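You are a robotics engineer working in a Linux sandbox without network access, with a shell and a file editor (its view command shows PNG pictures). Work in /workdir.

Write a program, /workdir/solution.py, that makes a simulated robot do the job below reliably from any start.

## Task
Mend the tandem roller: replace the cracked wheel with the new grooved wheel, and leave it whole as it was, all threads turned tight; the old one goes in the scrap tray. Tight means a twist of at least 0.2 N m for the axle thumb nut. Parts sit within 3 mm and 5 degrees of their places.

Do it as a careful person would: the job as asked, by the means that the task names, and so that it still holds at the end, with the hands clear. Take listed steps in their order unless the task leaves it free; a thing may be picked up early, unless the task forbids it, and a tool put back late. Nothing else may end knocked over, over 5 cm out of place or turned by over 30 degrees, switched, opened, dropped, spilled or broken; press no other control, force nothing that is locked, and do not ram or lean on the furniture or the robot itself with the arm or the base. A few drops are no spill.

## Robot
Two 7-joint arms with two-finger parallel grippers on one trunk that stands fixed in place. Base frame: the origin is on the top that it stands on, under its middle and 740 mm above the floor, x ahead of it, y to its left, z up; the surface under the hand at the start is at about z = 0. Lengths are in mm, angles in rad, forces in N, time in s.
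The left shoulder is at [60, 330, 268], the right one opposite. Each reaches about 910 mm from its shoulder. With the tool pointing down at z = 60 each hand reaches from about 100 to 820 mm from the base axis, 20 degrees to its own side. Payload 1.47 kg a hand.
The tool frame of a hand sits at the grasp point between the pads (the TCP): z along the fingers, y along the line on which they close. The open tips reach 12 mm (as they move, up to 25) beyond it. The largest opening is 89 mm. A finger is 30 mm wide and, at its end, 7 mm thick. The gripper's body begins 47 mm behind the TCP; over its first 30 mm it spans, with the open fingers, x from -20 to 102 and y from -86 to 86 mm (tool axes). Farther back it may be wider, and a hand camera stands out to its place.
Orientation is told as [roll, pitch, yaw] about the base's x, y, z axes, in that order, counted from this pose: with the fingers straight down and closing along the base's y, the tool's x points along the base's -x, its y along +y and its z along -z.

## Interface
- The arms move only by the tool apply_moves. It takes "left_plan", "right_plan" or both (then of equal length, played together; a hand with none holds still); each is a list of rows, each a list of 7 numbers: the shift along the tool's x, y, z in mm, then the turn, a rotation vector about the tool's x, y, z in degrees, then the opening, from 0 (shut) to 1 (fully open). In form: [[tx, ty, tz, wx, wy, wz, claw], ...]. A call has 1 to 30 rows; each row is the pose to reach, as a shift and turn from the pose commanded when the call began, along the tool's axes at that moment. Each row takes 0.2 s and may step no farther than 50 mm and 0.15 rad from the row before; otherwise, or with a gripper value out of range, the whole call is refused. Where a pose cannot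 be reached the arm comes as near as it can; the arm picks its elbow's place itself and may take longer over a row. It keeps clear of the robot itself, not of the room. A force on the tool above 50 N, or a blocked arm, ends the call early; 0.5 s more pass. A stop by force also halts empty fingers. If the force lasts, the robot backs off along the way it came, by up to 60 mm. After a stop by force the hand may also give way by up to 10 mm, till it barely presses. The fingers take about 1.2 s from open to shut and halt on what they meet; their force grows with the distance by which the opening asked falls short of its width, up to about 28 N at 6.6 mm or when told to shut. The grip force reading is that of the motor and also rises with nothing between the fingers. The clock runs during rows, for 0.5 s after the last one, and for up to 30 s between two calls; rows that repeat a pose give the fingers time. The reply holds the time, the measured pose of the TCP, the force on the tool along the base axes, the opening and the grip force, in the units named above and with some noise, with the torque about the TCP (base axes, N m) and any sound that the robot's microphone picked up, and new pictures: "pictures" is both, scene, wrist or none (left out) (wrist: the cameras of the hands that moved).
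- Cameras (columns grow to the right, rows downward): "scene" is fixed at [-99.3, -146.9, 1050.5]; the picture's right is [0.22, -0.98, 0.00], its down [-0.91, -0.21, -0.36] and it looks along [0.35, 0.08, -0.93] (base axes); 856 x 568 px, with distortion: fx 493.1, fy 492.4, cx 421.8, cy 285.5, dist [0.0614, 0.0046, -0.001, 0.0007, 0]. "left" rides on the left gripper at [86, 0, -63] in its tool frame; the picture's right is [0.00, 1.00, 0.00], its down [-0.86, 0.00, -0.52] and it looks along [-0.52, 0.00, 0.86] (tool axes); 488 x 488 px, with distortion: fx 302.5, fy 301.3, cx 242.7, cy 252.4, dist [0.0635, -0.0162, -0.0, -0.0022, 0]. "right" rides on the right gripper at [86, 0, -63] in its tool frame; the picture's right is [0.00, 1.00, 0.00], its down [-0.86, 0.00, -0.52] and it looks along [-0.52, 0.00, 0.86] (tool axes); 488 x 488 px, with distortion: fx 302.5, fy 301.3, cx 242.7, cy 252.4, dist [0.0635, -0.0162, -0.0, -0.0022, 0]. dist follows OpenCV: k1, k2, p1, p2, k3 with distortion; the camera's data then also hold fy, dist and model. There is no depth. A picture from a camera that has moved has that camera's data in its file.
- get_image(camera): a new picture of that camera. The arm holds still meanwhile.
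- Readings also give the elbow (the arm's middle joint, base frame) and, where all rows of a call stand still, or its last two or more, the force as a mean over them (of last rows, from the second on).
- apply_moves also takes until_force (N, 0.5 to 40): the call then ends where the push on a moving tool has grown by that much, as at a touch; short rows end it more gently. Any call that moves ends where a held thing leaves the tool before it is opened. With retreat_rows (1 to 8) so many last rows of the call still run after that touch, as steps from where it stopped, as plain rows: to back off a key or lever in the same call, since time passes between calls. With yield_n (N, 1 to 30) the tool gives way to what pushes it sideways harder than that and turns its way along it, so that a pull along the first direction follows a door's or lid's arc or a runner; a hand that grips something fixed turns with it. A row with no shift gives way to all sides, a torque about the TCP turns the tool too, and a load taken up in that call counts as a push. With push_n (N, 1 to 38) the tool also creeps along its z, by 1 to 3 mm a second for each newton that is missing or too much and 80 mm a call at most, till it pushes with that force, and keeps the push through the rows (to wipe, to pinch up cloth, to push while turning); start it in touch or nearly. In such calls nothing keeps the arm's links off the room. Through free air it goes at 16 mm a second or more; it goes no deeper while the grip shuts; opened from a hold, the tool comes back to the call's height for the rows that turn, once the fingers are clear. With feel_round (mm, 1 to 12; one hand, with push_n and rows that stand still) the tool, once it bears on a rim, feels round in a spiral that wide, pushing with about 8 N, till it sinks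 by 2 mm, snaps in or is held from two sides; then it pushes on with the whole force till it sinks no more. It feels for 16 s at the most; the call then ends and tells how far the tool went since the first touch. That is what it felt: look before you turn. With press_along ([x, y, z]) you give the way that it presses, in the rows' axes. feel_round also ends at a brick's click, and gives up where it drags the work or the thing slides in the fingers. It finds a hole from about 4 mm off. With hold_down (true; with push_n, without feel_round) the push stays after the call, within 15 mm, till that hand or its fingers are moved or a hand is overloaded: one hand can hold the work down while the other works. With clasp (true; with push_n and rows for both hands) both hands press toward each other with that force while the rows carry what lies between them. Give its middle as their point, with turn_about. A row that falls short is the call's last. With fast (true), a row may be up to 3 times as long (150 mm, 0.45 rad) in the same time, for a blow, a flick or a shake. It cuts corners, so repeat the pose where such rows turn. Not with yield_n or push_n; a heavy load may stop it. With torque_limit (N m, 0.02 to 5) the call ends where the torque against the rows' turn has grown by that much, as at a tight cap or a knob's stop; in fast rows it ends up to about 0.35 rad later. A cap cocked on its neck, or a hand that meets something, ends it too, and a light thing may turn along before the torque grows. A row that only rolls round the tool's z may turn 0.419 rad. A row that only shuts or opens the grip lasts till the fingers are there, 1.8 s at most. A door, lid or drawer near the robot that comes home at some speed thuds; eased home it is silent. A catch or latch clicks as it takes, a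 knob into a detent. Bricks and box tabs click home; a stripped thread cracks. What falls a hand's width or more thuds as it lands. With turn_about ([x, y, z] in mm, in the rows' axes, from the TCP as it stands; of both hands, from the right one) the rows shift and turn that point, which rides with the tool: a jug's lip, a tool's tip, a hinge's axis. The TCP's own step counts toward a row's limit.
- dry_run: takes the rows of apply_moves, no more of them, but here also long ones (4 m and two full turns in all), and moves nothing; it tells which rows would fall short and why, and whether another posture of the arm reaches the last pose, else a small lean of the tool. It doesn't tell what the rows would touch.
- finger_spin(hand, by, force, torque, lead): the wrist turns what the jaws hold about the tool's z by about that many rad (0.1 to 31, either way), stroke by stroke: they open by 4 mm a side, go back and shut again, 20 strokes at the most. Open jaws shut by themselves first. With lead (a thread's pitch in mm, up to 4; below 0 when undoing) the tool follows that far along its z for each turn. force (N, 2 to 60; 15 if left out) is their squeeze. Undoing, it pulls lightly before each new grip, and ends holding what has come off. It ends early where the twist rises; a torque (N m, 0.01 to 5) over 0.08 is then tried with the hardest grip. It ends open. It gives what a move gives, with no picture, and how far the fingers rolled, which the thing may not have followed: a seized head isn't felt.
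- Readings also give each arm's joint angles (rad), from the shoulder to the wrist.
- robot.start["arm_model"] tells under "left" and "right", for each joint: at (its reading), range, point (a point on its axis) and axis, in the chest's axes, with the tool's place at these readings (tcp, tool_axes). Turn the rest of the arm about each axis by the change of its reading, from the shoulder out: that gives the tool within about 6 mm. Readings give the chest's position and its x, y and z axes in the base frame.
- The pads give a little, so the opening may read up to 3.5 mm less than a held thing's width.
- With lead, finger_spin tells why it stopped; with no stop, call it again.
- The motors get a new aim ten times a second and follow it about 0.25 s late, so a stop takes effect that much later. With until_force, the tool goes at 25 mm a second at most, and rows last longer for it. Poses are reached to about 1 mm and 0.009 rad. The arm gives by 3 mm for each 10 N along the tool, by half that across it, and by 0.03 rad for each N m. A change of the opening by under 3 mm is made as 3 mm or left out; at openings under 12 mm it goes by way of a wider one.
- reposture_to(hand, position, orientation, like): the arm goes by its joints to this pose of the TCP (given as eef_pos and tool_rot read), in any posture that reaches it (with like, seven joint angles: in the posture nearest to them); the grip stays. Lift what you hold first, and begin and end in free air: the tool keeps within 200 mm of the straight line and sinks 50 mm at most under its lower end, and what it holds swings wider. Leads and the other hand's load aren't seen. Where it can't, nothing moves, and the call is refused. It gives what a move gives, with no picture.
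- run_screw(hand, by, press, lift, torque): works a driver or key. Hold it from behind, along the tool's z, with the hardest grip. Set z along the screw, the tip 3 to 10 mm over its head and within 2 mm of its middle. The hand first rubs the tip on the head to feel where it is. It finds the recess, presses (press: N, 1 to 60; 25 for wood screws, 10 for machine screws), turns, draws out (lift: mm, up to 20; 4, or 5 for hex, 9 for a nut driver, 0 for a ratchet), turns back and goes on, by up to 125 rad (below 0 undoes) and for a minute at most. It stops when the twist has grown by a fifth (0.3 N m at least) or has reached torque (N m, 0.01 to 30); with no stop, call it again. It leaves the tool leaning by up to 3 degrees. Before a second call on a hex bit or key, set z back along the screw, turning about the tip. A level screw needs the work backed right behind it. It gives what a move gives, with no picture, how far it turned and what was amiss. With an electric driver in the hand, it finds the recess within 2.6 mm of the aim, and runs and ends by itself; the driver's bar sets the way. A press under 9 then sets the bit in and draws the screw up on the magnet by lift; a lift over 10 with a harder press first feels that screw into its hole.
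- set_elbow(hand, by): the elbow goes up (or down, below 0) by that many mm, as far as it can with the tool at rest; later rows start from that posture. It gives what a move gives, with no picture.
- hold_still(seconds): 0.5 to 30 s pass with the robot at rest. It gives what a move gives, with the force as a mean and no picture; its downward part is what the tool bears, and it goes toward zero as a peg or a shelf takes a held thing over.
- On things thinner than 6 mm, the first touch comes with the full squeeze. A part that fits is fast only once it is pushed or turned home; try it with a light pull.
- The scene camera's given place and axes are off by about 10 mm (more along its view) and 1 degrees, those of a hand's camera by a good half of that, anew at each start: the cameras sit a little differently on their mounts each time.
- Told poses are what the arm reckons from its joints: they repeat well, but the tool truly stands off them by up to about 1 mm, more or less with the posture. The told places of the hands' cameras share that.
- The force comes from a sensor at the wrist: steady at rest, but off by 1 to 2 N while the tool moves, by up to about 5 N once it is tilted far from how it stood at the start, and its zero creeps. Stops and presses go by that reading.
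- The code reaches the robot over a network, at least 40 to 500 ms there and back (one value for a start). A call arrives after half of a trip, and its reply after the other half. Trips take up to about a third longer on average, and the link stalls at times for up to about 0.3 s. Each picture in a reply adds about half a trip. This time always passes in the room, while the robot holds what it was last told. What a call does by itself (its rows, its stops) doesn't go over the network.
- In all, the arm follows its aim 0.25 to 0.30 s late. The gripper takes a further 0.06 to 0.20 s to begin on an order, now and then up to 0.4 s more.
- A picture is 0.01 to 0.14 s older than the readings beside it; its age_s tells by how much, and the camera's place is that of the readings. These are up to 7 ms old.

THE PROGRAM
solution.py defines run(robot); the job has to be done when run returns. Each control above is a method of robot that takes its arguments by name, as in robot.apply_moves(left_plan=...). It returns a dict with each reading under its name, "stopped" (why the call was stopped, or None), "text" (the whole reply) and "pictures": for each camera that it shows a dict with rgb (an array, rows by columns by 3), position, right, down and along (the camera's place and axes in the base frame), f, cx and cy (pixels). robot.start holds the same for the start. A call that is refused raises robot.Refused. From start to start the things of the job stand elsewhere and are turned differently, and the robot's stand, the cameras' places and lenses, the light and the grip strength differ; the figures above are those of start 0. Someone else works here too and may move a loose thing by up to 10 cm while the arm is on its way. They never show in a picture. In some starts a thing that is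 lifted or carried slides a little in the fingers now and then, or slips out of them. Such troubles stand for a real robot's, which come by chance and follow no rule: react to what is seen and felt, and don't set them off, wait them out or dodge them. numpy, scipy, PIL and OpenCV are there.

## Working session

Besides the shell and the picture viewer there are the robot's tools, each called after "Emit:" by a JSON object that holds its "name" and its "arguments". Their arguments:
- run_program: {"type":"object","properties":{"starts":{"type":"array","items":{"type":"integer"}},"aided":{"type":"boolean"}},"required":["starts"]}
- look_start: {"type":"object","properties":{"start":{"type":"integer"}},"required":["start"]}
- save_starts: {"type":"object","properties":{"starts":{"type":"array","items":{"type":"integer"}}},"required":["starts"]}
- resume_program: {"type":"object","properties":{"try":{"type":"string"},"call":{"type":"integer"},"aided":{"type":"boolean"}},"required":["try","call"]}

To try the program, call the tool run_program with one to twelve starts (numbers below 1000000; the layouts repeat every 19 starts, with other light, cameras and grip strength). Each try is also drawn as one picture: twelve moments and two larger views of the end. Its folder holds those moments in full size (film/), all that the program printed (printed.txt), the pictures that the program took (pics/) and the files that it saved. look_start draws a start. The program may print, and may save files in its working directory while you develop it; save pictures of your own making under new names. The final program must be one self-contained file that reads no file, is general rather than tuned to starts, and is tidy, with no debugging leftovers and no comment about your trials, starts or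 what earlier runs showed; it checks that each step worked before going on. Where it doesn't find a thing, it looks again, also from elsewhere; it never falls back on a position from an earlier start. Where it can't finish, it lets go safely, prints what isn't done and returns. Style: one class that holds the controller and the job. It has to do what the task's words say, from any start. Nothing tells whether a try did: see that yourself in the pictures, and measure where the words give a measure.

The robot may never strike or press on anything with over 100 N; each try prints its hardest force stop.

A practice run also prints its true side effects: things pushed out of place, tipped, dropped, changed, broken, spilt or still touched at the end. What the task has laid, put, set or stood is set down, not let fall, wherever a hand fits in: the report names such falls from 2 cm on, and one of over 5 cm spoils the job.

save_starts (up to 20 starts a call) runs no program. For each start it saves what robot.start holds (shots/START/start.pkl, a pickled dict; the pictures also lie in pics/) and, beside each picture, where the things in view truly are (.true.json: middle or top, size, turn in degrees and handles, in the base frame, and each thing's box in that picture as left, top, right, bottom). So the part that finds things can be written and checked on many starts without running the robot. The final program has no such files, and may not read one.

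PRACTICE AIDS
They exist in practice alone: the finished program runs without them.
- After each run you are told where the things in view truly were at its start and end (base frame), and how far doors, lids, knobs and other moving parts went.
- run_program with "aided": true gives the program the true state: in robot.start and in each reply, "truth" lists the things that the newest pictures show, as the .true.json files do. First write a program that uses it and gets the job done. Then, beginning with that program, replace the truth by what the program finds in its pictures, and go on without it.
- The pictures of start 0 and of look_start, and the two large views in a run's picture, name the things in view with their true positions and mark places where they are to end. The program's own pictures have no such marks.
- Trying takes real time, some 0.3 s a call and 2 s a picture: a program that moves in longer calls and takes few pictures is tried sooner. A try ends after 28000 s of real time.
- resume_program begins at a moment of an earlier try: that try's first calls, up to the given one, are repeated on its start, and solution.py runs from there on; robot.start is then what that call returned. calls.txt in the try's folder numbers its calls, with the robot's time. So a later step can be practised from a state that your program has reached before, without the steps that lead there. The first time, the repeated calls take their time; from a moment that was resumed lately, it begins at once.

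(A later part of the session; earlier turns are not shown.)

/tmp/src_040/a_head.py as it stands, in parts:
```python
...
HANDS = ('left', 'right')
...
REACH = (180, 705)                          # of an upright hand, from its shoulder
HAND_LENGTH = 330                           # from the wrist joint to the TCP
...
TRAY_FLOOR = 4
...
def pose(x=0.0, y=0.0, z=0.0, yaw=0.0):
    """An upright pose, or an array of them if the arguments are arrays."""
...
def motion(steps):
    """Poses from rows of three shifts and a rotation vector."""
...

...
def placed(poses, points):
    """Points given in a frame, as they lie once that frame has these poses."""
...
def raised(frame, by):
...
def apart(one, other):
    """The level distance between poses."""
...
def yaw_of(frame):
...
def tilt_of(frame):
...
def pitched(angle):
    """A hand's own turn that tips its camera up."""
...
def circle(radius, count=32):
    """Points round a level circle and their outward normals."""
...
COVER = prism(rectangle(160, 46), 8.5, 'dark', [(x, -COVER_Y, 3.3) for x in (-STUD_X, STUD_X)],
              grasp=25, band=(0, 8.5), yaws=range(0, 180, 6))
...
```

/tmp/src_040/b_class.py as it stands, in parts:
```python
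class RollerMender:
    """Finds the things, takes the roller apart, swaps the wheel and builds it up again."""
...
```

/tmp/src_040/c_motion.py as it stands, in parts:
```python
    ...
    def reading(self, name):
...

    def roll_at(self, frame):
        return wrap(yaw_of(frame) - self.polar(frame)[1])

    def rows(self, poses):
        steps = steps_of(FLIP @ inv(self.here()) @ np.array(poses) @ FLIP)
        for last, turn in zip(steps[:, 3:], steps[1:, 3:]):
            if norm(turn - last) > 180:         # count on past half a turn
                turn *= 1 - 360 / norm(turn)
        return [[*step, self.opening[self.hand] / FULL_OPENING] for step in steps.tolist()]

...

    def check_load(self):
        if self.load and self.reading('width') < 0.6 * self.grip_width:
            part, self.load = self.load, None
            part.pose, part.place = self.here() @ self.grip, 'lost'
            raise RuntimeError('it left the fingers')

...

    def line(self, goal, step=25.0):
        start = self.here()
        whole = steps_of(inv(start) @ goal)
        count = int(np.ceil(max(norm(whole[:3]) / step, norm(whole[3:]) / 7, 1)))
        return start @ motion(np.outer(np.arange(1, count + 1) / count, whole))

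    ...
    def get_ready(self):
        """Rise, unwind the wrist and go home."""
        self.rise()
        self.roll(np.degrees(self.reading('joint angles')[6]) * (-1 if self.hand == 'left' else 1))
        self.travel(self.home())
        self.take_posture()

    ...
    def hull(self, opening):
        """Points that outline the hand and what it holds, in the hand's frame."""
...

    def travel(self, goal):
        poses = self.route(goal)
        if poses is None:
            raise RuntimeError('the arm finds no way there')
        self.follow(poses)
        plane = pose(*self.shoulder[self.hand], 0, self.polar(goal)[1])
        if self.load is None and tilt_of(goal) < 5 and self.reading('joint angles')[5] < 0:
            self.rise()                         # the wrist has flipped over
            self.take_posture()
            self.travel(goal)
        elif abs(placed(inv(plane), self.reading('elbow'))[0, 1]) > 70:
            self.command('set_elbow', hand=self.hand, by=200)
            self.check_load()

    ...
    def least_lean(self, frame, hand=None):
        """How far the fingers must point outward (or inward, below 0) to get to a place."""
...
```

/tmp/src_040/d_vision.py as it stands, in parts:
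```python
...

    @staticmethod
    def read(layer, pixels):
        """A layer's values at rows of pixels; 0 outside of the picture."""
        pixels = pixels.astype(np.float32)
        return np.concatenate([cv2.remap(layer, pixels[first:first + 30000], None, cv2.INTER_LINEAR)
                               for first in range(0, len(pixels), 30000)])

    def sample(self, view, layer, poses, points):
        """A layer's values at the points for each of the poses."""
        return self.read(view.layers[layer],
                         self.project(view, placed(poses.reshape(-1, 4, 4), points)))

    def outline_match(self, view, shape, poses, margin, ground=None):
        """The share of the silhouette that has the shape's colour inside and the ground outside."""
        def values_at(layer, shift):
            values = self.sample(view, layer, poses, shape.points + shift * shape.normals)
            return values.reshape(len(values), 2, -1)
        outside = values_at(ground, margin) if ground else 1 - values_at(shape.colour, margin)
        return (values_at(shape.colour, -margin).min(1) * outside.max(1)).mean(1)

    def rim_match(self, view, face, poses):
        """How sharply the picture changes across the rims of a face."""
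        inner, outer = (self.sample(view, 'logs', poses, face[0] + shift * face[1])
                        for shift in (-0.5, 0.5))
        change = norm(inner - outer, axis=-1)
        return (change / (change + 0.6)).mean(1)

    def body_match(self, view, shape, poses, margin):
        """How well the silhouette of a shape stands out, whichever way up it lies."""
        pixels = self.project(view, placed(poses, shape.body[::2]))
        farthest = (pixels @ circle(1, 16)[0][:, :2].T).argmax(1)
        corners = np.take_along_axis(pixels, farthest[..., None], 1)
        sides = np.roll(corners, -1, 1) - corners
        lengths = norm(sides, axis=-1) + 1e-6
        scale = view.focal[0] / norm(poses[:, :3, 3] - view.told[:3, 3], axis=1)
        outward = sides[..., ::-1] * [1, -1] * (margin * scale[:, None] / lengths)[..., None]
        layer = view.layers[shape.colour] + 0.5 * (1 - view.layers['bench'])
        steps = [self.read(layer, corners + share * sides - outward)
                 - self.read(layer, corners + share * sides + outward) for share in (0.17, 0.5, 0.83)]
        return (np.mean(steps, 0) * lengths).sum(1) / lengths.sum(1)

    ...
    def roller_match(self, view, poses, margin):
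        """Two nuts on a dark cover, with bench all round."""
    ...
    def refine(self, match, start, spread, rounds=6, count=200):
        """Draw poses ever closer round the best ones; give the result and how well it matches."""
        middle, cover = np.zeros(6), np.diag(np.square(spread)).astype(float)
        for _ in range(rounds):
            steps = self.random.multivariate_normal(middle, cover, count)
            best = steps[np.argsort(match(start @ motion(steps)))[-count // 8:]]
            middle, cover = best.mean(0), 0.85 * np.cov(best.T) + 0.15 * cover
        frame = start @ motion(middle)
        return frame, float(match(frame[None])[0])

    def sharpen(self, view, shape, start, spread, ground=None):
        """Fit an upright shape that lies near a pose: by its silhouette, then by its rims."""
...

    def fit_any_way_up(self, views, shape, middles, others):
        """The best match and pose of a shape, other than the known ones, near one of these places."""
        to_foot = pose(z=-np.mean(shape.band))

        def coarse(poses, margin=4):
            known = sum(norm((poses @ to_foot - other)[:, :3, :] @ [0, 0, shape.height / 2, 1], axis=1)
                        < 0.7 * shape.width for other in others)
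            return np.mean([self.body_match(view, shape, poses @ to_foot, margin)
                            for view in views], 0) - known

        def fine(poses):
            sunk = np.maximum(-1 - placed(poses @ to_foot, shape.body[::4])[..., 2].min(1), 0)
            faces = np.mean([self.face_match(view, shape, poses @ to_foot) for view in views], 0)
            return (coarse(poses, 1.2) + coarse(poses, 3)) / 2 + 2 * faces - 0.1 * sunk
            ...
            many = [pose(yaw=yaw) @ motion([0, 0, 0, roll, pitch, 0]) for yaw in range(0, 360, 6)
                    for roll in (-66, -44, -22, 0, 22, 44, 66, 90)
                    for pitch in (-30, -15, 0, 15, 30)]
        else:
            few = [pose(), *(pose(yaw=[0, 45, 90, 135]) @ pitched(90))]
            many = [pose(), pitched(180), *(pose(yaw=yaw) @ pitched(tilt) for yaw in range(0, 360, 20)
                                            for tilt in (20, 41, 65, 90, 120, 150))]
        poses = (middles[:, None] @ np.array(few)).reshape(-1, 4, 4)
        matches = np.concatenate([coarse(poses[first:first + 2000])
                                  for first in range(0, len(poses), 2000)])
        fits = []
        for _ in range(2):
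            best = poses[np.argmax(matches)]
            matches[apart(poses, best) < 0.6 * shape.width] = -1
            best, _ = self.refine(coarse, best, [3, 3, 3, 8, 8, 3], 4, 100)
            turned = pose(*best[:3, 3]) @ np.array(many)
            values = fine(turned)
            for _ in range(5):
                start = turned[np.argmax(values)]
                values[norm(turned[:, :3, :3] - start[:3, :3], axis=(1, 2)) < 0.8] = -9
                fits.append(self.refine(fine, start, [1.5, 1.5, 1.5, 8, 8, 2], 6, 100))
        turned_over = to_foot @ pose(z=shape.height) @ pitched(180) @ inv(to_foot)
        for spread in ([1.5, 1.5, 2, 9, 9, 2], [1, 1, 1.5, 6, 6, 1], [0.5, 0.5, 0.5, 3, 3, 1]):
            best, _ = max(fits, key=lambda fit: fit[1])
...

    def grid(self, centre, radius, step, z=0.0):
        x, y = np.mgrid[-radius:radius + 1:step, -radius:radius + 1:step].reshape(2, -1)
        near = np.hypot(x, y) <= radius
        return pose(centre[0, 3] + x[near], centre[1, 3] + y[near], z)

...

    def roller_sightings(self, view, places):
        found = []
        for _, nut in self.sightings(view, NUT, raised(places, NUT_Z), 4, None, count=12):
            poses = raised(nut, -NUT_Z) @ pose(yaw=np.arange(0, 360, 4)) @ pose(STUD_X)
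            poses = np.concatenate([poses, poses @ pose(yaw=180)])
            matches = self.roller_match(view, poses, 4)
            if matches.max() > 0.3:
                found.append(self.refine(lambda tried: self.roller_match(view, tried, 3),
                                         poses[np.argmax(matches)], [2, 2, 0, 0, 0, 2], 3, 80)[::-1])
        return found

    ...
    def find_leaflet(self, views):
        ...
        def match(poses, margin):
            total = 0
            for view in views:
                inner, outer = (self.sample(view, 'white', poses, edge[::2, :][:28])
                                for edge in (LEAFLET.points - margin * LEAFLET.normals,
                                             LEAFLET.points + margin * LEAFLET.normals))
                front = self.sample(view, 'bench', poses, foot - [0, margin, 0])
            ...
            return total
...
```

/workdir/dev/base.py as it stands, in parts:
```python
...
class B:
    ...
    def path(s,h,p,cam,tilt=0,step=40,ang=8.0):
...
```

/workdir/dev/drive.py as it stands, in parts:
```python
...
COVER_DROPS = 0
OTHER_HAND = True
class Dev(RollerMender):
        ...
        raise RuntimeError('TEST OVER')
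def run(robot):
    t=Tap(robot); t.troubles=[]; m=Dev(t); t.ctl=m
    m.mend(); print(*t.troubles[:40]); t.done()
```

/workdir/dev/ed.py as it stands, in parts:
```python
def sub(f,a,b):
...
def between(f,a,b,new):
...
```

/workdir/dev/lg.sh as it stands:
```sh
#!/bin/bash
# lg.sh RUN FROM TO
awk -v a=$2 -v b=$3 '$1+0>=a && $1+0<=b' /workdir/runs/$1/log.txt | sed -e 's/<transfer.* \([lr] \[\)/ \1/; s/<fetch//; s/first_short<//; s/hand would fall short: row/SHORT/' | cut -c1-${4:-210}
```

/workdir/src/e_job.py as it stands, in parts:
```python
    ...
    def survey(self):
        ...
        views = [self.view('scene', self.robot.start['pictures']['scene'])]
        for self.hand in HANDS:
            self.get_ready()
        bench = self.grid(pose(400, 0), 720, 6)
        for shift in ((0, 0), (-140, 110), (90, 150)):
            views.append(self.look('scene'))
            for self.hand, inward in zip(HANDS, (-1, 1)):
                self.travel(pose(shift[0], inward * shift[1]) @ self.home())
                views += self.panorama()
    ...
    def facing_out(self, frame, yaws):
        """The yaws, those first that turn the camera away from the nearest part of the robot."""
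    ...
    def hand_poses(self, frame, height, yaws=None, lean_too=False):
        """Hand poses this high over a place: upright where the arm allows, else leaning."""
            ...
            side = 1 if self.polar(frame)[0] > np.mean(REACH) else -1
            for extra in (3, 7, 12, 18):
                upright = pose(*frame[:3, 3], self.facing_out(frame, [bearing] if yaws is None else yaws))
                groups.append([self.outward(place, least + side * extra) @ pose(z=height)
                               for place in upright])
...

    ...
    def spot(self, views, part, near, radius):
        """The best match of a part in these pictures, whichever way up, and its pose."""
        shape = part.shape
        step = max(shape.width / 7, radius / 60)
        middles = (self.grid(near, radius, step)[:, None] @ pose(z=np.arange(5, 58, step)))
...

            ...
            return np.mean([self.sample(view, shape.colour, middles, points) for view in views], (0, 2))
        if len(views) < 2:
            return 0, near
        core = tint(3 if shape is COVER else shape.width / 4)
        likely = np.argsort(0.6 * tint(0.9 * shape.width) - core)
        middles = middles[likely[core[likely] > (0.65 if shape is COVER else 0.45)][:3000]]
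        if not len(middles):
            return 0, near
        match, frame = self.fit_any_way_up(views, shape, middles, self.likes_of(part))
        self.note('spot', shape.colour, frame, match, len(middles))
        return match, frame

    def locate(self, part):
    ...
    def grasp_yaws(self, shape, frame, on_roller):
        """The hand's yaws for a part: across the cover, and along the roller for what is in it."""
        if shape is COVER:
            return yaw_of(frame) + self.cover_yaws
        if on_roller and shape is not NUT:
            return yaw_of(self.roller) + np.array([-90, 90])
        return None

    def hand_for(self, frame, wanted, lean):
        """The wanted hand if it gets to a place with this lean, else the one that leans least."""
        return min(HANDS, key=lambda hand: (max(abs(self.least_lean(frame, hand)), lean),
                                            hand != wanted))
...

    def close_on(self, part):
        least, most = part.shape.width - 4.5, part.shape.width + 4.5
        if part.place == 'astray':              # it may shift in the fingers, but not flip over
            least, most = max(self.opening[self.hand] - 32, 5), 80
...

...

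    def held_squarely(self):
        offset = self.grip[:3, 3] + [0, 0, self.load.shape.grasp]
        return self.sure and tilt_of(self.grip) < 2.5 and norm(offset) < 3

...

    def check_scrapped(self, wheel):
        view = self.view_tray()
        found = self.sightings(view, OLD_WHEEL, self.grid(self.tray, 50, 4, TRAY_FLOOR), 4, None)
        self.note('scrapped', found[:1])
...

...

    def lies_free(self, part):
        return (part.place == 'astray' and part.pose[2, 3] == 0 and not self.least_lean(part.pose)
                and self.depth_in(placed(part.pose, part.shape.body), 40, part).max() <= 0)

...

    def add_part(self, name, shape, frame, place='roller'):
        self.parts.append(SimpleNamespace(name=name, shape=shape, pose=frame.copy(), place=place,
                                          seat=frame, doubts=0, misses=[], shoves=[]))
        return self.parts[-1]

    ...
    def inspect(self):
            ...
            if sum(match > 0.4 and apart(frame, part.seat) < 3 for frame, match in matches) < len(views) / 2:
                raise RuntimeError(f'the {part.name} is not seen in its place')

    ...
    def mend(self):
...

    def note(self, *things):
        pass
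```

```bash
cd /workdir && dev/lg.sh 042_start0 255 268 230; dev/lg.sh 042_start0 320 333 200
```

```text
255 356.6 dry route<choose<view_tray
256 356.6 dry route<travel<view_tray
257 360.0 apply_ follow<travel<view_tray<scrap r [132.7, -176.0, 126.3] yaw 65.4 lean 8.0 F [0.3, 0.5, 0.2] Tz 0.0 w 47.9 g 27.2 q [1.0, -1.0, 0.1, 3.0, 0.1, 1.2, -0.1]
258 360.0 pic right look<look<view_tray<scrap
258 360.0 ## recognise red <120.7 -200.5 0.0 y89.8 l0.0> 0.69
258 360.0    truth cracked[131.0, -180.0, 109.0]y-26.0t8 scrap t[120.0, -200.0, 15.0]y-90.0t0
259 360.0 dry route<choose<scrap
260 360.0 dry route<travel<lay
261 363.4 apply_ follow<travel<lay<scrap r [123.1, -185.7, 76.6] yaw -0.2 lean 7.2 F [0.2, 0.4, 0.0] Tz 0.01 w 47.9 g 27.4 q [0.9, -1.0, 0.4, 3.2, 0.4, 1.1, 0.9]
262 364.3 set_el travel<lay<scrap<step_with r [123.1, -185.7, 76.7] yaw -0.1 lean 7.2 F [0.0, 0.4, 0.1] Tz 0.01 w 47.9 g 26.8 q [0.9, -1.0, 0.4, 3.2, 0.4, 1.1, 0.9] right hand out of reach, approached as far as the arm can: row 1
263 365.3 apply_ feel<lay<scrap<step_with r [122.9, -185.5, 75.3] yaw -0.1 lean 7.3 F [0.0, 0.3, 0.1] Tz 0.01 w 47.9 g 27.0 q [0.9, -0.9, 0.4, 3.2, 0.4, 1.1, 0.9] right hand out of reach, approached as far as the arm can: row 2 (r
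264 366.4 apply_ feel<lay<scrap<step_with r [122.9, -185.5, 75.3] yaw -0.1 lean 7.3 F [0.1, 0.3, 0.1] Tz 0.03 w 47.9 g 27.4 q [0.9, -0.9, 0.4, 3.2, 0.4, 1.1, 0.9] right hand out of reach, approached as far as the arm can: row 2 (r
264 366.4 ## TROUBLE cracked wheel it does not come to rest where it should
265 367.8 apply_ feel<back_off r [122.7, -185.4, 90.6] yaw -0.1 lean 7.1 F [0.4, 0.1, -0.1] Tz -0.01 w 47.9 g 27.1 q [0.9, -1.0, 0.4, 3.1, 0.4, 1.1, 0.9]
266 367.8 dry route<choose<park
267 367.8 dry route<travel<lay
268 370.7 apply_ follow<travel<lay<park r [317.1, -21.0, 68.7] yaw -60.0 lean 0.6 F [-0.2, 0.0, -0.4] Tz 0.02 w 47.9 g 27.5 q [0.2, 0.1, 0.7, 2.5, -0.1, 0.6, 2.0]
320 420.1 pic left look<look<views_all_round<approach
321 420.1 dry route<views_all_round<approach
322 420.1 dry route<travel<views_all_round
323 422.2 apply_ follow<travel<views_all_round<approach l [325.3, -21.9, 118.3] yaw 166.1 lean 0.1 F [-0.2, 0.0, 0.3] Tz 0.0 w 74.9 g 0.0 q [0.5, 0.1, 0.4, 2.3, -0.0, 0.8, -2.4]
324 422.2 pic left look<look<views_all_round<approach
324 422.2 ## calibrate 9 [-5.98, 4.61, -3.39, -0.8, 0.29, 0.17, -0.22, 1.65, 0.0] 0.27
324 422.2 ## calibrate 9 [-5.98, 4.42, -0.76, -0.51, 0.34, -0.03, 0.04, -0.02, 0.0] 0.30
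325 422.2 dry route<choose<square_grasp
326 422.2 dry route<travel<approach
327 428.7 apply_ follow<travel<approach<take l [315.3, -18.3, 84.6] yaw -53.4 lean 0.5 F [-0.2, 0.0, 0.1] Tz 0.0 w 74.9 g 0.1 q [0.6, 0.1, 0.3, 2.4, -0.1, 0.6, 0.0]
328 429.8 apply_ follow<settle<take<step_with l [315.3, -18.4, 74.9] yaw -54.0 lean 0.3 F [-0.3, 0.1, 0.1] Tz 0.0 w 74.9 g 0.0 q [0.6, 0.1, 0.3, 2.4, -0.1, 0.6, 0.1]
329 433.0 apply_ feel<take<step_with<step_with l [315.3, -18.5, 23.8] yaw -54.0 lean 0.2 F [-0.3, 0.0, 0.5] Tz 0.0 w 74.9 g 0.0 q [0.6, 0.3, 0.3, 2.4, -0.2, 0.5, 0.1]
330 434.8 apply_ jaws<close_on<take<step_with l [315.1, -18.8, 24.3] yaw -53.6 lean 0.1 F [-0.3, 0.4, 1.1] Tz 0.0 w 0.0 g 22.9 q [0.6, 0.3, 0.3, 2.4, -0.2, 0.5, 0.1]
330 434.8 ## TROUBLE cracked wheel the fingers did not close on it
331 436.1 apply_ jaws<back_off l [315.0, -19.2, 25.1] yaw -53.6 lean 0.1 F [-0.9, -1.1, 2.8] Tz 0.0 w 11.5 g 0.0 q [0.6, 0.3, 0.3, 2.4, -0.2, 0.5, 0.1]
332 440.1 apply_ feel<back_off l [315.0, -19.0, 89.4] yaw -53.5 lean 0.1 F [0.0, -0.3, 0.0] Tz -0.01 w 11.9 g 0.1 q [0.6, 0.1, 0.3, 2.4, -0.1, 0.7, 0.0]
333 440.1 dry route<choose<views_round
```

```bash
cd /workdir && rm -rf /tmp/src_042 && cp -r src /tmp/src_042 && sed -i 's/^OTHER_HAND = True/OTHER_HAND = False/' dev/drive.py && ./mk.sh && awk 'length>100 {print FILENAME":"FNR": "length": "$0}' src/*.py; grep -n "self.note" src/*.py | cut -c1-150; cat mk.sh dev/lint.py; python3 -m pyflakes --version; python3 -m pycodestyle --version
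```

```text
1646 solution.py
src/c_motion.py:246: 102:         return np.degrees(np.arcsin(np.clip((radius - np.clip(radius, *REACH)) / HAND_LENGTH, -1, 1)))
src/d_vision.py:48: 102:         return np.stack([x * stretch + p2 * rr, y * stretch + p1 * rr], -1) * view.focal + view.centre
src/d_vision.py:88: 102:                  - self.read(layer, corners + share * sides + outward) for share in (0.17, 0.5, 0.83)]
src/d_vision.py:119: 101:             return (sum(self.outline_match(view, shape, poses, margin, ground) for margin in margins)
src/d_vision.py:127: 102:         """The best match and pose of a shape, other than the known ones, near one of these places."""
src/d_vision.py:131: 103:             known = sum(norm((poses @ to_foot - other)[:, :3, :] @ [0, 0, shape.height / 2, 1], axis=1)
src/d_vision.py:148: 102:             many = [pose(), pitched(180), *(pose(yaw=yaw) @ pitched(tilt) for yaw in range(0, 360, 20)
src/d_vision.py:197: 101:                                          poses[np.argmax(matches)], [2, 2, 0, 0, 0, 2], 3, 80)[::-1])
src/e_job.py:70: 101:         near, _ = self.refine(lambda poses: sum(self.outline_match(view, shape, poses @ seat, margin)
src/e_job.py:78: 101:         """Fit the camera's place on its hand to parts seated in a frame; give the frame, or None."""
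src/e_job.py:89: 103:             best = least_squares(misses, np.zeros(9), args=(frame, marks), loss='soft_l1', f_scale=1.5)
src/e_job.py:112: 106:                 upright = pose(*frame[:3, 3], self.facing_out(frame, [bearing] if yaws is None else yaws))
src/e_job.py:164: 102:         return [other.pose for other in self.parts if other.shape is part.shape and other is not part]
src/e_job.py:175: 104:             return np.mean([self.sample(view, shape.colour, middles, points) for view in views], (0, 2))
src/e_job.py:251: 102:         groups = self.hand_poses(part.pose, shape.grasp, self.grasp_yaws(shape, part.pose, on_roller),
src/e_job.py:267: 102:         if shape is COVER and tilt_of(frame) > 50 and abs(frame[2, 1]) > 0.7:   # take it by its faces
src/e_job.py:272: 104:         yaws = yaw_of(frame) + np.array([0, 180]) if shape is COVER else heading + np.arange(0, 360, 15)
src/e_job.py:301: 103:         """Of (cost, opening, path), the best path that the arm can take, or None; sets the opening."""
src/e_job.py:334: 102:                 cost = (90 * blocked + 30 * hemmed_in + abs(self.least_lean(pose(*moved[-1].mean(0))))
src/e_job.py:447: 104:             places = np.concatenate([places @ pose(yaw=yaw_of(self.roller) + turn) for turn in (0, 90)])
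src/e_job.py:544: 104:         groups = [[raised(goal, TRAY_FLOOR - placed(goal, self.hull(48))[:, 2].min()) for goal in group]
src/e_job.py:754: 103:         raise RuntimeError(f'the {part.name}: {troubles[-1] if troubles else "it does not lie level"}')
src/e_job.py:790: 103:             matches = [self.sharpen(view, part.shape, part.seat, [1, 1, 0, 0, 0, 0]) for view in views]
src/e_job.py:791: 102:             self.note('inspect', part, [(apart(frame, part.seat), match) for frame, match in matches])
src/e_job.py:792: 109:             if sum(match > 0.4 and apart(frame, part.seat) < 3 for frame, match in matches) < len(views) / 2:
src/e_job.py:820: 101:                 print(f'Stopped: {trouble}. Not done:', '; '.join(name for name, _ in steps[index:]))
src/d_vision.py:234:        self.note('leaflet', frame, value)
src/e_job.py:90:            self.note('calibrate', len(marks), best.x, np.std(best.fun[:-6]) * 0.5)
src/e_job.py:141:                self.note('recognise', shape.colour, frame, match)
src/e_job.py:184:        self.note('spot', shape.colour, frame, match, len(middles))
src/e_job.py:214:        self.note('located', part.place, part.pose)
src/e_job.py:227:                self.note('wheels', brown, white)
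src/e_job.py:307:                    self.note('odd', path, opening, _)
src/e_job.py:370:                self.note('on roller', shape.colour, seen, match)
src/e_job.py:418:        self.note('hold', part)
src/e_job.py:555:        self.note('scrapped', found[:1])
src/e_job.py:621:        self.note('ran down', nut.turns)
src/e_job.py:642:        self.note('twist', twist, count)
src/e_job.py:654:        self.note('grip', shift, match, _)
src/e_job.py:669:            self.note('gap', gap, aside)
src/e_job.py:748:                self.note('TROUBLE', part.name, str(trouble))
src/e_job.py:791:            self.note('inspect', part, [(apart(frame, part.seat), match) for frame, match in matches])
src/e_job.py:819:                self.note('FAILED', trouble)
#!/bin/bash
cd /workdir; cat src/a_head.py src/b_class.py src/c_motion.py src/d_vision.py src/e_job.py dev/hook.py dev/drive.py > solution.py; python3 -c "import solution" && wc -l solution.py
import ast,builtins,sys
src=open(sys.argv[1] if len(sys.argv)>1 else '/workdir/solution.py').read(); t=ast.parse(src)
defs=set(dir(builtins))
for n in ast.walk(t):
    if isinstance(n,ast.Name) and isinstance(n.ctx,ast.Store): defs.add(n.id)
    elif isinstance(n,(ast.FunctionDef,ast.ClassDef)): defs.add(n.name)
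    elif isinstance(n,ast.arg): defs.add(n.arg)
    elif isinstance(n,ast.alias): defs.add((n.asname or n.name).split('.')[0])
    elif isinstance(n,ast.ExceptHandler) and n.name: defs.add(n.name)
for n in ast.walk(t):
    if isinstance(n,ast.Name) and n.id not in defs: print('undefined',n.id,n.lineno)
cls=[c for c in t.body if isinstance(c,ast.ClassDef) and c.name=='RollerMender'][0]
meth={f.name:f for f in cls.body if isinstance(f,ast.FunctionDef)}
attrs={n.attr for n in ast.walk(cls) if isinstance(n,ast.Attribute) and isinstance(n.ctx,ast.Store)}
used=set()
for n in ast.walk(t):
    if isinstance(n,ast.Attribute): used.add(n.attr)
for n in ast.walk(cls):
    if isinstance(n,ast.Attribute) and isinstance(n.value,ast.Name) and n.value.id=='self' and n.attr not in meth and n.attr not in attrs: print('no attr',n.attr,n.lineno)
    if isinstance(n,ast.Call) and isinstance(n.func,ast.Attribute) and isinstance(n.func.value,ast.Name) and n.func.value.id=='self' and n.func.attr in meth:
        f=meth[n.func.attr]; names=[a.arg for a in f.args.args if a.arg!='self']; need=len(names)-len(f.args.defaults)
        if any(isinstance(a,ast.Starred) for a in n.args): continue
        given=set(names[:len(n.args)])|{k.arg for k in n.keywords}
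        if (len(n.args)>len(names) and not f.args.vararg) or not set(names[:need])<=given or (not f.args.kwarg and not given-{None}<=set(names)): print('bad call',n.func.attr,n.lineno)
print('unused methods',[m for m in meth if m not in used and m!='__init__'])
names={n.id for n in ast.walk(t) if isinstance(n,ast.Name) and isinstance(n.ctx,ast.Load)}
print('unused globals',[n.id for s in t.body if isinstance(s,ast.Assign) for n in ast.walk(s) if isinstance(n,ast.Name) and isinstance(n.ctx,ast.Store) and n.id not in names]+[f.name for f in t.body if isinstance(f,ast.FunctionDef) and f.name not in names and f.name!='run'])
python3.13: No module named pyflakes
python3.13: No module named pycodestyle
```

```bash
cd /workdir && python3 - <<'E'
import sys; sys.path.insert(0,'dev')
from ed import *
f='c_motion.py'
sub(f,'''        return np.degrees(np.arcsin(np.clip((radius - np.clip(radius, *REACH)) / HAND_LENGTH, -1, 1)))
''','''        beyond = radius - np.clip(radius, *REACH)
        return np.degrees(np.arcsin(np.clip(beyond / HAND_LENGTH, -1, 1)))
''')
sub(f,'''    def roll_at(self, frame):
''','''    def roll_at(self, frame):
        """The wrist's roll at a pose, counted from "camera away from the shoulder"."""
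''')
sub(f,'''    def rows(self, poses):
''','''    def rows(self, poses):
        """The plan that takes the hand from where it is through these poses."""
''')
sub(f,'''    def check_load(self):
''','''    def check_load(self):
        """Note a part that has slipped out as lost, near where the hand is."""
''')
sub(f,'''    def line(self, goal, step=25.0):
''','''    def line(self, goal, step=25.0):
        """Poses on the straight way from here to the goal."""
''')
sub(f,'''    def travel(self, goal):
''','''    def travel(self, goal):
        """Go to a pose over whatever stands between, and keep the arm in its usual posture."""
''')
sub(f,'''        self.roll(np.degrees(self.reading('joint angles')[6]) * (-1 if self.hand == 'left' else 1))
''','''        wound = np.degrees(self.reading('joint angles')[6])
        self.roll(-wound if self.hand == 'left' else wound)
''')
f='d_vision.py'
sub(f,'''        return np.stack([x * stretch + p2 * rr, y * stretch + p1 * rr], -1) * view.focal + view.centre
''','''        distorted = np.stack([x * stretch + p2 * rr, y * stretch + p1 * rr], -1)
        return distorted * view.focal + view.centre
''')
sub(f,'''        steps = [self.read(layer, corners + share * sides - outward)
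                 - self.read(layer, corners + share * sides + outward) for share in (0.17, 0.5, 0.83)]
''','''        steps = [self.read(layer, edge - outward) - self.read(layer, edge + outward)
                 for edge in (corners + share * sides for share in (0.17, 0.5, 0.83))]
''')
sub(f,'''            return (sum(self.outline_match(view, shape, poses, margin, ground) for margin in margins)
                    + weight * self.rim_match(view, shape.top, poses))
''','''            return weight * self.rim_match(view, shape.top, poses) + sum(
                self.outline_match(view, shape, poses, margin, ground) for margin in margins)
''')
sub(f,'''        middle, cover = np.zeros(6), np.diag(np.square(spread)).astype(float)
''','''        middle, scatter = np.zeros(6), np.diag(np.square(spread)).astype(float)
''')
sub(f,"multivariate_normal(middle, cover, count)","multivariate_normal(middle, scatter, count)")
sub(f,"middle, cover = best.mean(0), 0.85 * np.cov(best.T) + 0.15 * cover","middle, scatter = best.mean(0), 0.85 * np.cov(best.T) + 0.15 * scatter")
between(f,"    def fit_any_way_up(","        def fine(poses):",'''    @staticmethod
    def ways_to_lie(shape):
        """A few turns of a shape to search for it with, and many to fit it with."""
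        if shape is COVER:
            few = [pose(yaw=yaw) @ motion([0, 0, 0, *lean, 0]) for yaw in range(0, 360, 15)
                   for lean in ((0, 7), (0, 28), (45, 0), (80, 0))]
            many = [pose(yaw=yaw) @ motion([0, 0, 0, roll, pitch, 0]) for yaw in range(0, 360, 6)
                    for roll in (-66, -44, -22, 0, 22, 44, 66, 90)
                    for pitch in (-30, -15, 0, 15, 30)]
        else:
            few = [pose(), *(pose(yaw=[0, 45, 90, 135]) @ pitched(90))]
            many = [pose(), pitched(180)]
            many += [pose(yaw=yaw) @ pitched(tilt) for yaw in range(0, 360, 20)
                     for tilt in (20, 41, 65, 90, 120, 150)]
        return np.array(few), np.array(many)

    def fit_any_way_up(self, views, shape, middles, others):
        """The best match and pose of a shape near one of these places, but for the known ones."""
        to_foot, middle = pose(z=-np.mean(shape.band)), [0, 0, shape.height / 2, 1]

        def coarse(poses, margin=4):
            known = sum(norm((poses @ to_foot - other)[:, :3] @ middle, axis=1) < 0.7 * shape.width
                        for other in others)
            return np.mean([self.body_match(view, shape, poses @ to_foot, margin)
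                            for view in views], 0) - known

''')
between(f,'''        if shape is COVER:
            few = [pose(yaw=yaw) @ motion([0, 0, 0, *lean, 0]) for yaw in range(0, 360, 15)
                   for lean in ((0, 7), (0, 28), (45, 0), (80, 0))]
            many = [pose(yaw=yaw) @ motion([0, 0, 0, roll, pitch, 0]) for yaw in range(0, 360, 6)
                    for roll in (-66, -44, -22, 0, 22, 44, 66, 90)
                    for pitch in (-30, -15, 0, 15, 30)]
        else:
            few = [pose(), *(pose(yaw=[0, 45, 90, 135]) @ pitched(90))]
            many = [pose(), pitched(180), *(''',"        matches = np.concatenate([coarse(",'''
        few, many = self.ways_to_lie(shape)
        poses = (middles[:, None] @ few).reshape(-1, 4, 4)
''')
sub(f,"pose(*best[:3, 3]) @ np.array(many)","pose(*best[:3, 3]) @ many")
sub(f,'''                found.append(self.refine(lambda tried: self.roller_match(view, tried, 3),
                                         poses[np.argmax(matches)], [2, 2, 0, 0, 0, 2], 3, 80)[::-1])
''','''                frame, match = self.refine(lambda tried: self.roller_match(view, tried, 3),
                                           poses[np.argmax(matches)], [2, 2, 0, 0, 0, 2], 3, 80)
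                found.append((match, frame))
''')
sub(f,'''    def roller_sightings(self, view, places):
''','''    def roller_sightings(self, view, places):
        """Matches of the roller, as (match, pose), found by way of its nuts."""
''')
sub(f,'''    def grid(self, centre, radius, step, z=0.0):
''','''    @staticmethod
    def grid(centre, radius, step, z=0.0):
        """Upright poses that fill a circle round a place."""
''')
sub(f,'''self.sample(view, 'white', poses, edge[::2, :][:28])''','''self.sample(view, 'white', poses, edge[:56:2])''')
f='e_job.py'
sub(f,'''        for self.hand in HANDS:
            self.get_ready()
''','''        for hand in HANDS:
            self.hand = hand
            self.get_ready()
''')
sub(f,'''            for self.hand, inward in zip(HANDS, (-1, 1)):
''','''            for hand, inward in zip(HANDS, (-1, 1)):
                self.hand = hand
''')
sub(f,'''        near, _ = self.refine(lambda poses: sum(self.outline_match(view, shape, poses @ seat, margin)
                                                for seat in seats for margin in (3, 9)),
                              frame, [spread, spread, 0, 0, 0, spread / 2])
''','''        def rough(poses):
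            return sum(self.outline_match(view, shape, poses @ seat, margin)
                       for seat in seats for margin in (3, 9))
        near, _ = self.refine(rough, frame, [spread, spread, 0, 0, 0, spread / 2])
''')
sub(f,'''"""Fit the camera's place on its hand to parts seated in a frame; give the frame, or None."""''','''"""Fit the camera's place to parts seated in a frame; give the true frame, or None."""''')
sub(f,'''            best = least_squares(misses, np.zeros(9), args=(frame, marks), loss='soft_l1', f_scale=1.5)
''','''            best = least_squares(misses, np.zeros(9), loss='soft_l1', f_scale=1.5,
                                 args=(frame, marks))
''')
sub(f,'''            for extra in (3, 7, 12, 18):
                upright = pose(*frame[:3, 3], self.facing_out(frame, [bearing] if yaws is None else yaws))
''','''            upright = pose(*frame[:3, 3], [bearing] if yaws is None else self.facing_out(frame, yaws))
            for extra in (3, 7, 12, 18):
'''.replace('''            upright = pose(*frame[:3, 3], [bearing] if yaws is None else self.facing_out(frame, yaws))
''','''            yaws = [bearing] if yaws is None else yaws
            upright = pose(*frame[:3, 3], self.facing_out(frame, yaws))
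'''))
sub(f,'''        return [other.pose for other in self.parts if other.shape is part.shape and other is not part]
''','''        return [other.pose for other in self.parts
                if other.shape is part.shape and other is not part]
''')
between(f,"        shape = part.shape\n        step = max(shape.width / 7","        core = tint(",'''        if len(views) < 2:
            return 0, near
        shape = part.shape
        step = max(shape.width / 7, radius / 60)
        middles = self.grid(near, radius, step)[:, None] @ pose(z=np.arange(5, 58, step))
        middles = middles.reshape(-1, 4, 4)

        def tint(reach):
            return np.mean([self.sample(view, shape.colour, middles, circle(reach, 6)[0])
                            for view in views], (0, 2))
''')
sub(f,'''        groups = self.hand_poses(part.pose, shape.grasp, self.grasp_yaws(shape, part.pose, on_roller),
                                 lean_too=not on_roller and shape is not COVER)
''','''        yaws = self.grasp_yaws(shape, part.pose, on_roller)
        groups = self.hand_poses(part.pose, shape.grasp, yaws,
                                 lean_too=not on_roller and shape is not COVER)
''')
sub(f,'''        if shape is COVER and tilt_of(frame) > 50 and abs(frame[2, 1]) > 0.7:   # take it by its faces
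''','''        if shape is COVER and tilt_of(frame) > 50 and abs(frame[2, 1]) > 0.7:   # by its faces
''')
sub(f,'''        yaws = yaw_of(frame) + np.array([0, 180]) if shape is COVER else heading + np.arange(0, 360, 15)
''','''        yaws = (yaw_of(frame) + np.array([0, 180]) if shape is COVER
                else heading + np.arange(0, 360, 15))
''')
sub(f,'''"""Of (cost, opening, path), the best path that the arm can take, or None; sets the opening."""''','''"""Of (cost, opening, path), the best path the arm can take, or None; sets the opening."""''')
sub(f,'''                cost = (90 * blocked + 30 * hemmed_in + abs(self.least_lean(pose(*moved[-1].mean(0))))
''','''                lean = abs(self.least_lean(pose(*moved[-1].mean(0))))
                cost = (90 * blocked + 30 * hemmed_in + lean
''')
sub(f,'''            places = np.concatenate([places @ pose(yaw=yaw_of(self.roller) + turn) for turn in (0, 90)])
''','''            places = np.concatenate([places @ pose(yaw=yaw_of(self.roller) + turn)
                                     for turn in (0, 90)])
''')
sub(f,'''        groups = [[raised(goal, TRAY_FLOOR - placed(goal, self.hull(48))[:, 2].min()) for goal in group]
                  for group in groups]
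''','''        hull = self.hull(wheel.shape.width)
        groups = [[raised(goal, TRAY_FLOOR - placed(goal, hull)[:, 2].min()) for goal in group]
                  for group in groups]
''')
sub(f,'''        raise RuntimeError(f'the {part.name}: {troubles[-1] if troubles else "it does not lie level"}')
''','''        reason = troubles[-1] if troubles else 'it does not lie level'
        raise RuntimeError(f'the {part.name}: {reason}')
''')
between(f,"            matches = [self.sharpen(view, part.shape, part.seat","                raise RuntimeError(f'the {part.name} is not seen",'''            fits = [self.sharpen(view, part.shape, part.seat, [1, 1, 0, 0, 0, 0]) for view in views]
            self.note('inspect', part, [(apart(frame, part.seat), match) for frame, match in fits])
            good = sum(match > 0.4 and apart(frame, part.seat) < 3 for frame, match in fits)
            if good < max(len(views) / 2, 1):
''')
sub(f,'''                print(f'Stopped: {trouble}. Not done:', '; '.join(name for name, _ in steps[index:]))
''','''                left = '; '.join(name for name, _ in steps[index:])
                print(f'Stopped, {trouble}. Not done: {left}.')
''')
sub(f,"seat=frame, doubts=0, misses=[], shoves=[]))","seat=frame, turns=0, doubts=0, misses=[], shoves=[]))")
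sub(f,'''    def add_part(self, name, shape, frame, place='roller'):
''','''    def add_part(self, name, shape, frame, place='roller'):
        """Keep track of a part; its place is roller, bench, tray, hand, astray or lost."""
''')
sub(f,'''    def close_on(self, part):
''','''    def close_on(self, part):
        """Shut the fingers and check by their opening that the part is between them."""
''')
sub(f,'''    def held_squarely(self):
''','''    def held_squarely(self):
        """Whether the part lies level and in the middle of the fingers."""
''')
sub(f,'''    def lies_free(self, part):
''','''    def lies_free(self, part):
        """Whether a dropped part lies flat, within reach and out of the way."""
''')
sub(f,'''    def check_scrapped(self, wheel):
''','''    def check_scrapped(self, wheel):
        """Look into the tray for the wheel."""
''')
E
awk 'length>100 {print FILENAME":"FNR": "length": "$0}' src/*.py; ./mk.sh; python3 dev/lint.py; sed -n '/def fit_any_way_up/,/def grid/p' src/d_vision.py; sed -n '/def hand_poses/,/def choose/p' src/e_job.py
```

```text
1685 solution.py
unused methods []
unused globals []
    def fit_any_way_up(self, views, shape, middles, others):
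        """The best match and pose of a shape near one of these places, but for the known ones."""
        to_foot, middle = pose(z=-np.mean(shape.band)), [0, 0, shape.height / 2, 1]

        def coarse(poses, margin=4):
            known = sum(norm((poses @ to_foot - other)[:, :3] @ middle, axis=1) < 0.7 * shape.width
                        for other in others)
            return np.mean([self.body_match(view, shape, poses @ to_foot, margin)
                            for view in views], 0) - known

        def fine(poses):
            sunk = np.maximum(-1 - placed(poses @ to_foot, shape.body[::4])[..., 2].min(1), 0)
            faces = np.mean([self.face_match(view, shape, poses @ to_foot) for view in views], 0)
            return (coarse(poses, 1.2) + coarse(poses, 3)) / 2 + 2 * faces - 0.1 * sunk

        few, many = self.ways_to_lie(shape)
        poses = (middles[:, None] @ few).reshape(-1, 4, 4)
        matches = np.concatenate([coarse(poses[first:first + 2000])
                                  for first in range(0, len(poses), 2000)])
        fits = []
        for _ in range(2):
            best = poses[np.argmax(matches)]
            matches[apart(poses, best) < 0.6 * shape.width] = -1
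            best, _ = self.refine(coarse, best, [3, 3, 3, 8, 8, 3], 4, 100)
            turned = pose(*best[:3, 3]) @ many
            values = fine(turned)
            for _ in range(5):
                start = turned[np.argmax(values)]
                values[norm(turned[:, :3, :3] - start[:3, :3], axis=(1, 2)) < 0.8] = -9
                fits.append(self.refine(fine, start, [1.5, 1.5, 1.5, 8, 8, 2], 6, 100))
        turned_over = to_foot @ pose(z=shape.height) @ pitched(180) @ inv(to_foot)
        for spread in ([1.5, 1.5, 2, 9, 9, 2], [1, 1, 1.5, 6, 6, 1], [0.5, 0.5, 0.5, 3, 3, 1]):
            best, _ = max(fits, key=lambda fit: fit[1])
            fits += [self.refine(fine, start, spread, 8) for start in (best, best @ turned_over)]
        frame, match = max(fits, key=lambda fit: fit[1])
        return match, frame @ to_foot

    @staticmethod
    def grid(centre, radius, step, z=0.0):
    def hand_poses(self, frame, height, yaws=None, lean_too=False):
        """Hand poses this high over a place: upright where the arm allows, else leaning."""
        bearing = self.polar(frame)[1]
        least = self.least_lean(frame)
        groups = []
        if abs(least) < 3:
            any_yaw = bearing + np.arange(-135, 136, 15)
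            groups.append(pose(*raised(frame, height)[:3, 3],
                               self.facing_out(frame, any_yaw if yaws is None else yaws)))
        if lean_too:
            side = 1 if self.polar(frame)[0] > np.mean(REACH) else -1
            yaws = [bearing] if yaws is None else yaws
            upright = pose(*frame[:3, 3], self.facing_out(frame, yaws))
            for extra in (3, 7, 12, 18):
                groups.append([self.outward(place, least + side * extra) @ pose(z=height)
                               for place in upright])
        return groups

    def choose(self, groups, opening, but=None, back=60, least_room=1):
```

```bash
cd /workdir && cat > mkfinal.py <<'E'
import re,sys
src=''.join(open(f'src/{n}.py').read() for n in ('a_head','b_class','c_motion','d_vision','e_job'))
src=src[:src.index('\n    def note(self')]
src=''.join(l for l in src.splitlines(True) if not l.lstrip().startswith('self.note('))
src+='\n\ndef run(robot):\n    RollerMender(robot).mend()\n'
assert 'note(' not in src
open(sys.argv[1] if len(sys.argv)>1 else 'final_preview.py','w').write(src)
E
python3 mkfinal.py /tmp/final_preview.py && python3 dev/lint.py /tmp/final_preview.py; tail -30 /tmp/final_preview.py; head -4 dev/drive.py
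```

```text
unused methods []
unused globals []
            if self.load:
                self.park(self.load)
        with suppress(RuntimeError):
            if self.load:
                self.feel(raised(self.here(), -self.here()[2, 3]), 4)
                self.let_go(self.load, 'astray')
        with suppress(RuntimeError):
            self.back_off()

    def mend(self):
        steps = [('find the roller, the tray and the new wheel', self.survey),
                 ('measure the roller', self.measure_roller),
                 ('take off the nuts and the cover', self.open_roller),
                 ('lay the cracked wheel in the scrap tray', self.remove_cracked_wheel),
                 ('fit the new wheel and its spacer', self.fit_new_wheel),
                 ('put the cover on and turn the nuts tight', self.close_roller),
                 ('check the mended roller', self.inspect)]
        for index, (_, step) in enumerate(steps):
            try:
                step()
            except Exception as trouble:
                left = '; '.join(name for name, _ in steps[index:])
                print(f'Stopped, {trouble}. Not done: {left}.')
                self.give_up()
                return
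        print('The roller is mended, and the cracked wheel lies in the scrap tray.')


def run(robot):
    RollerMender(robot).mend()
DROPS = {}
BIAS = 0
COVER_DROPS = 0
OTHER_HAND = False
```

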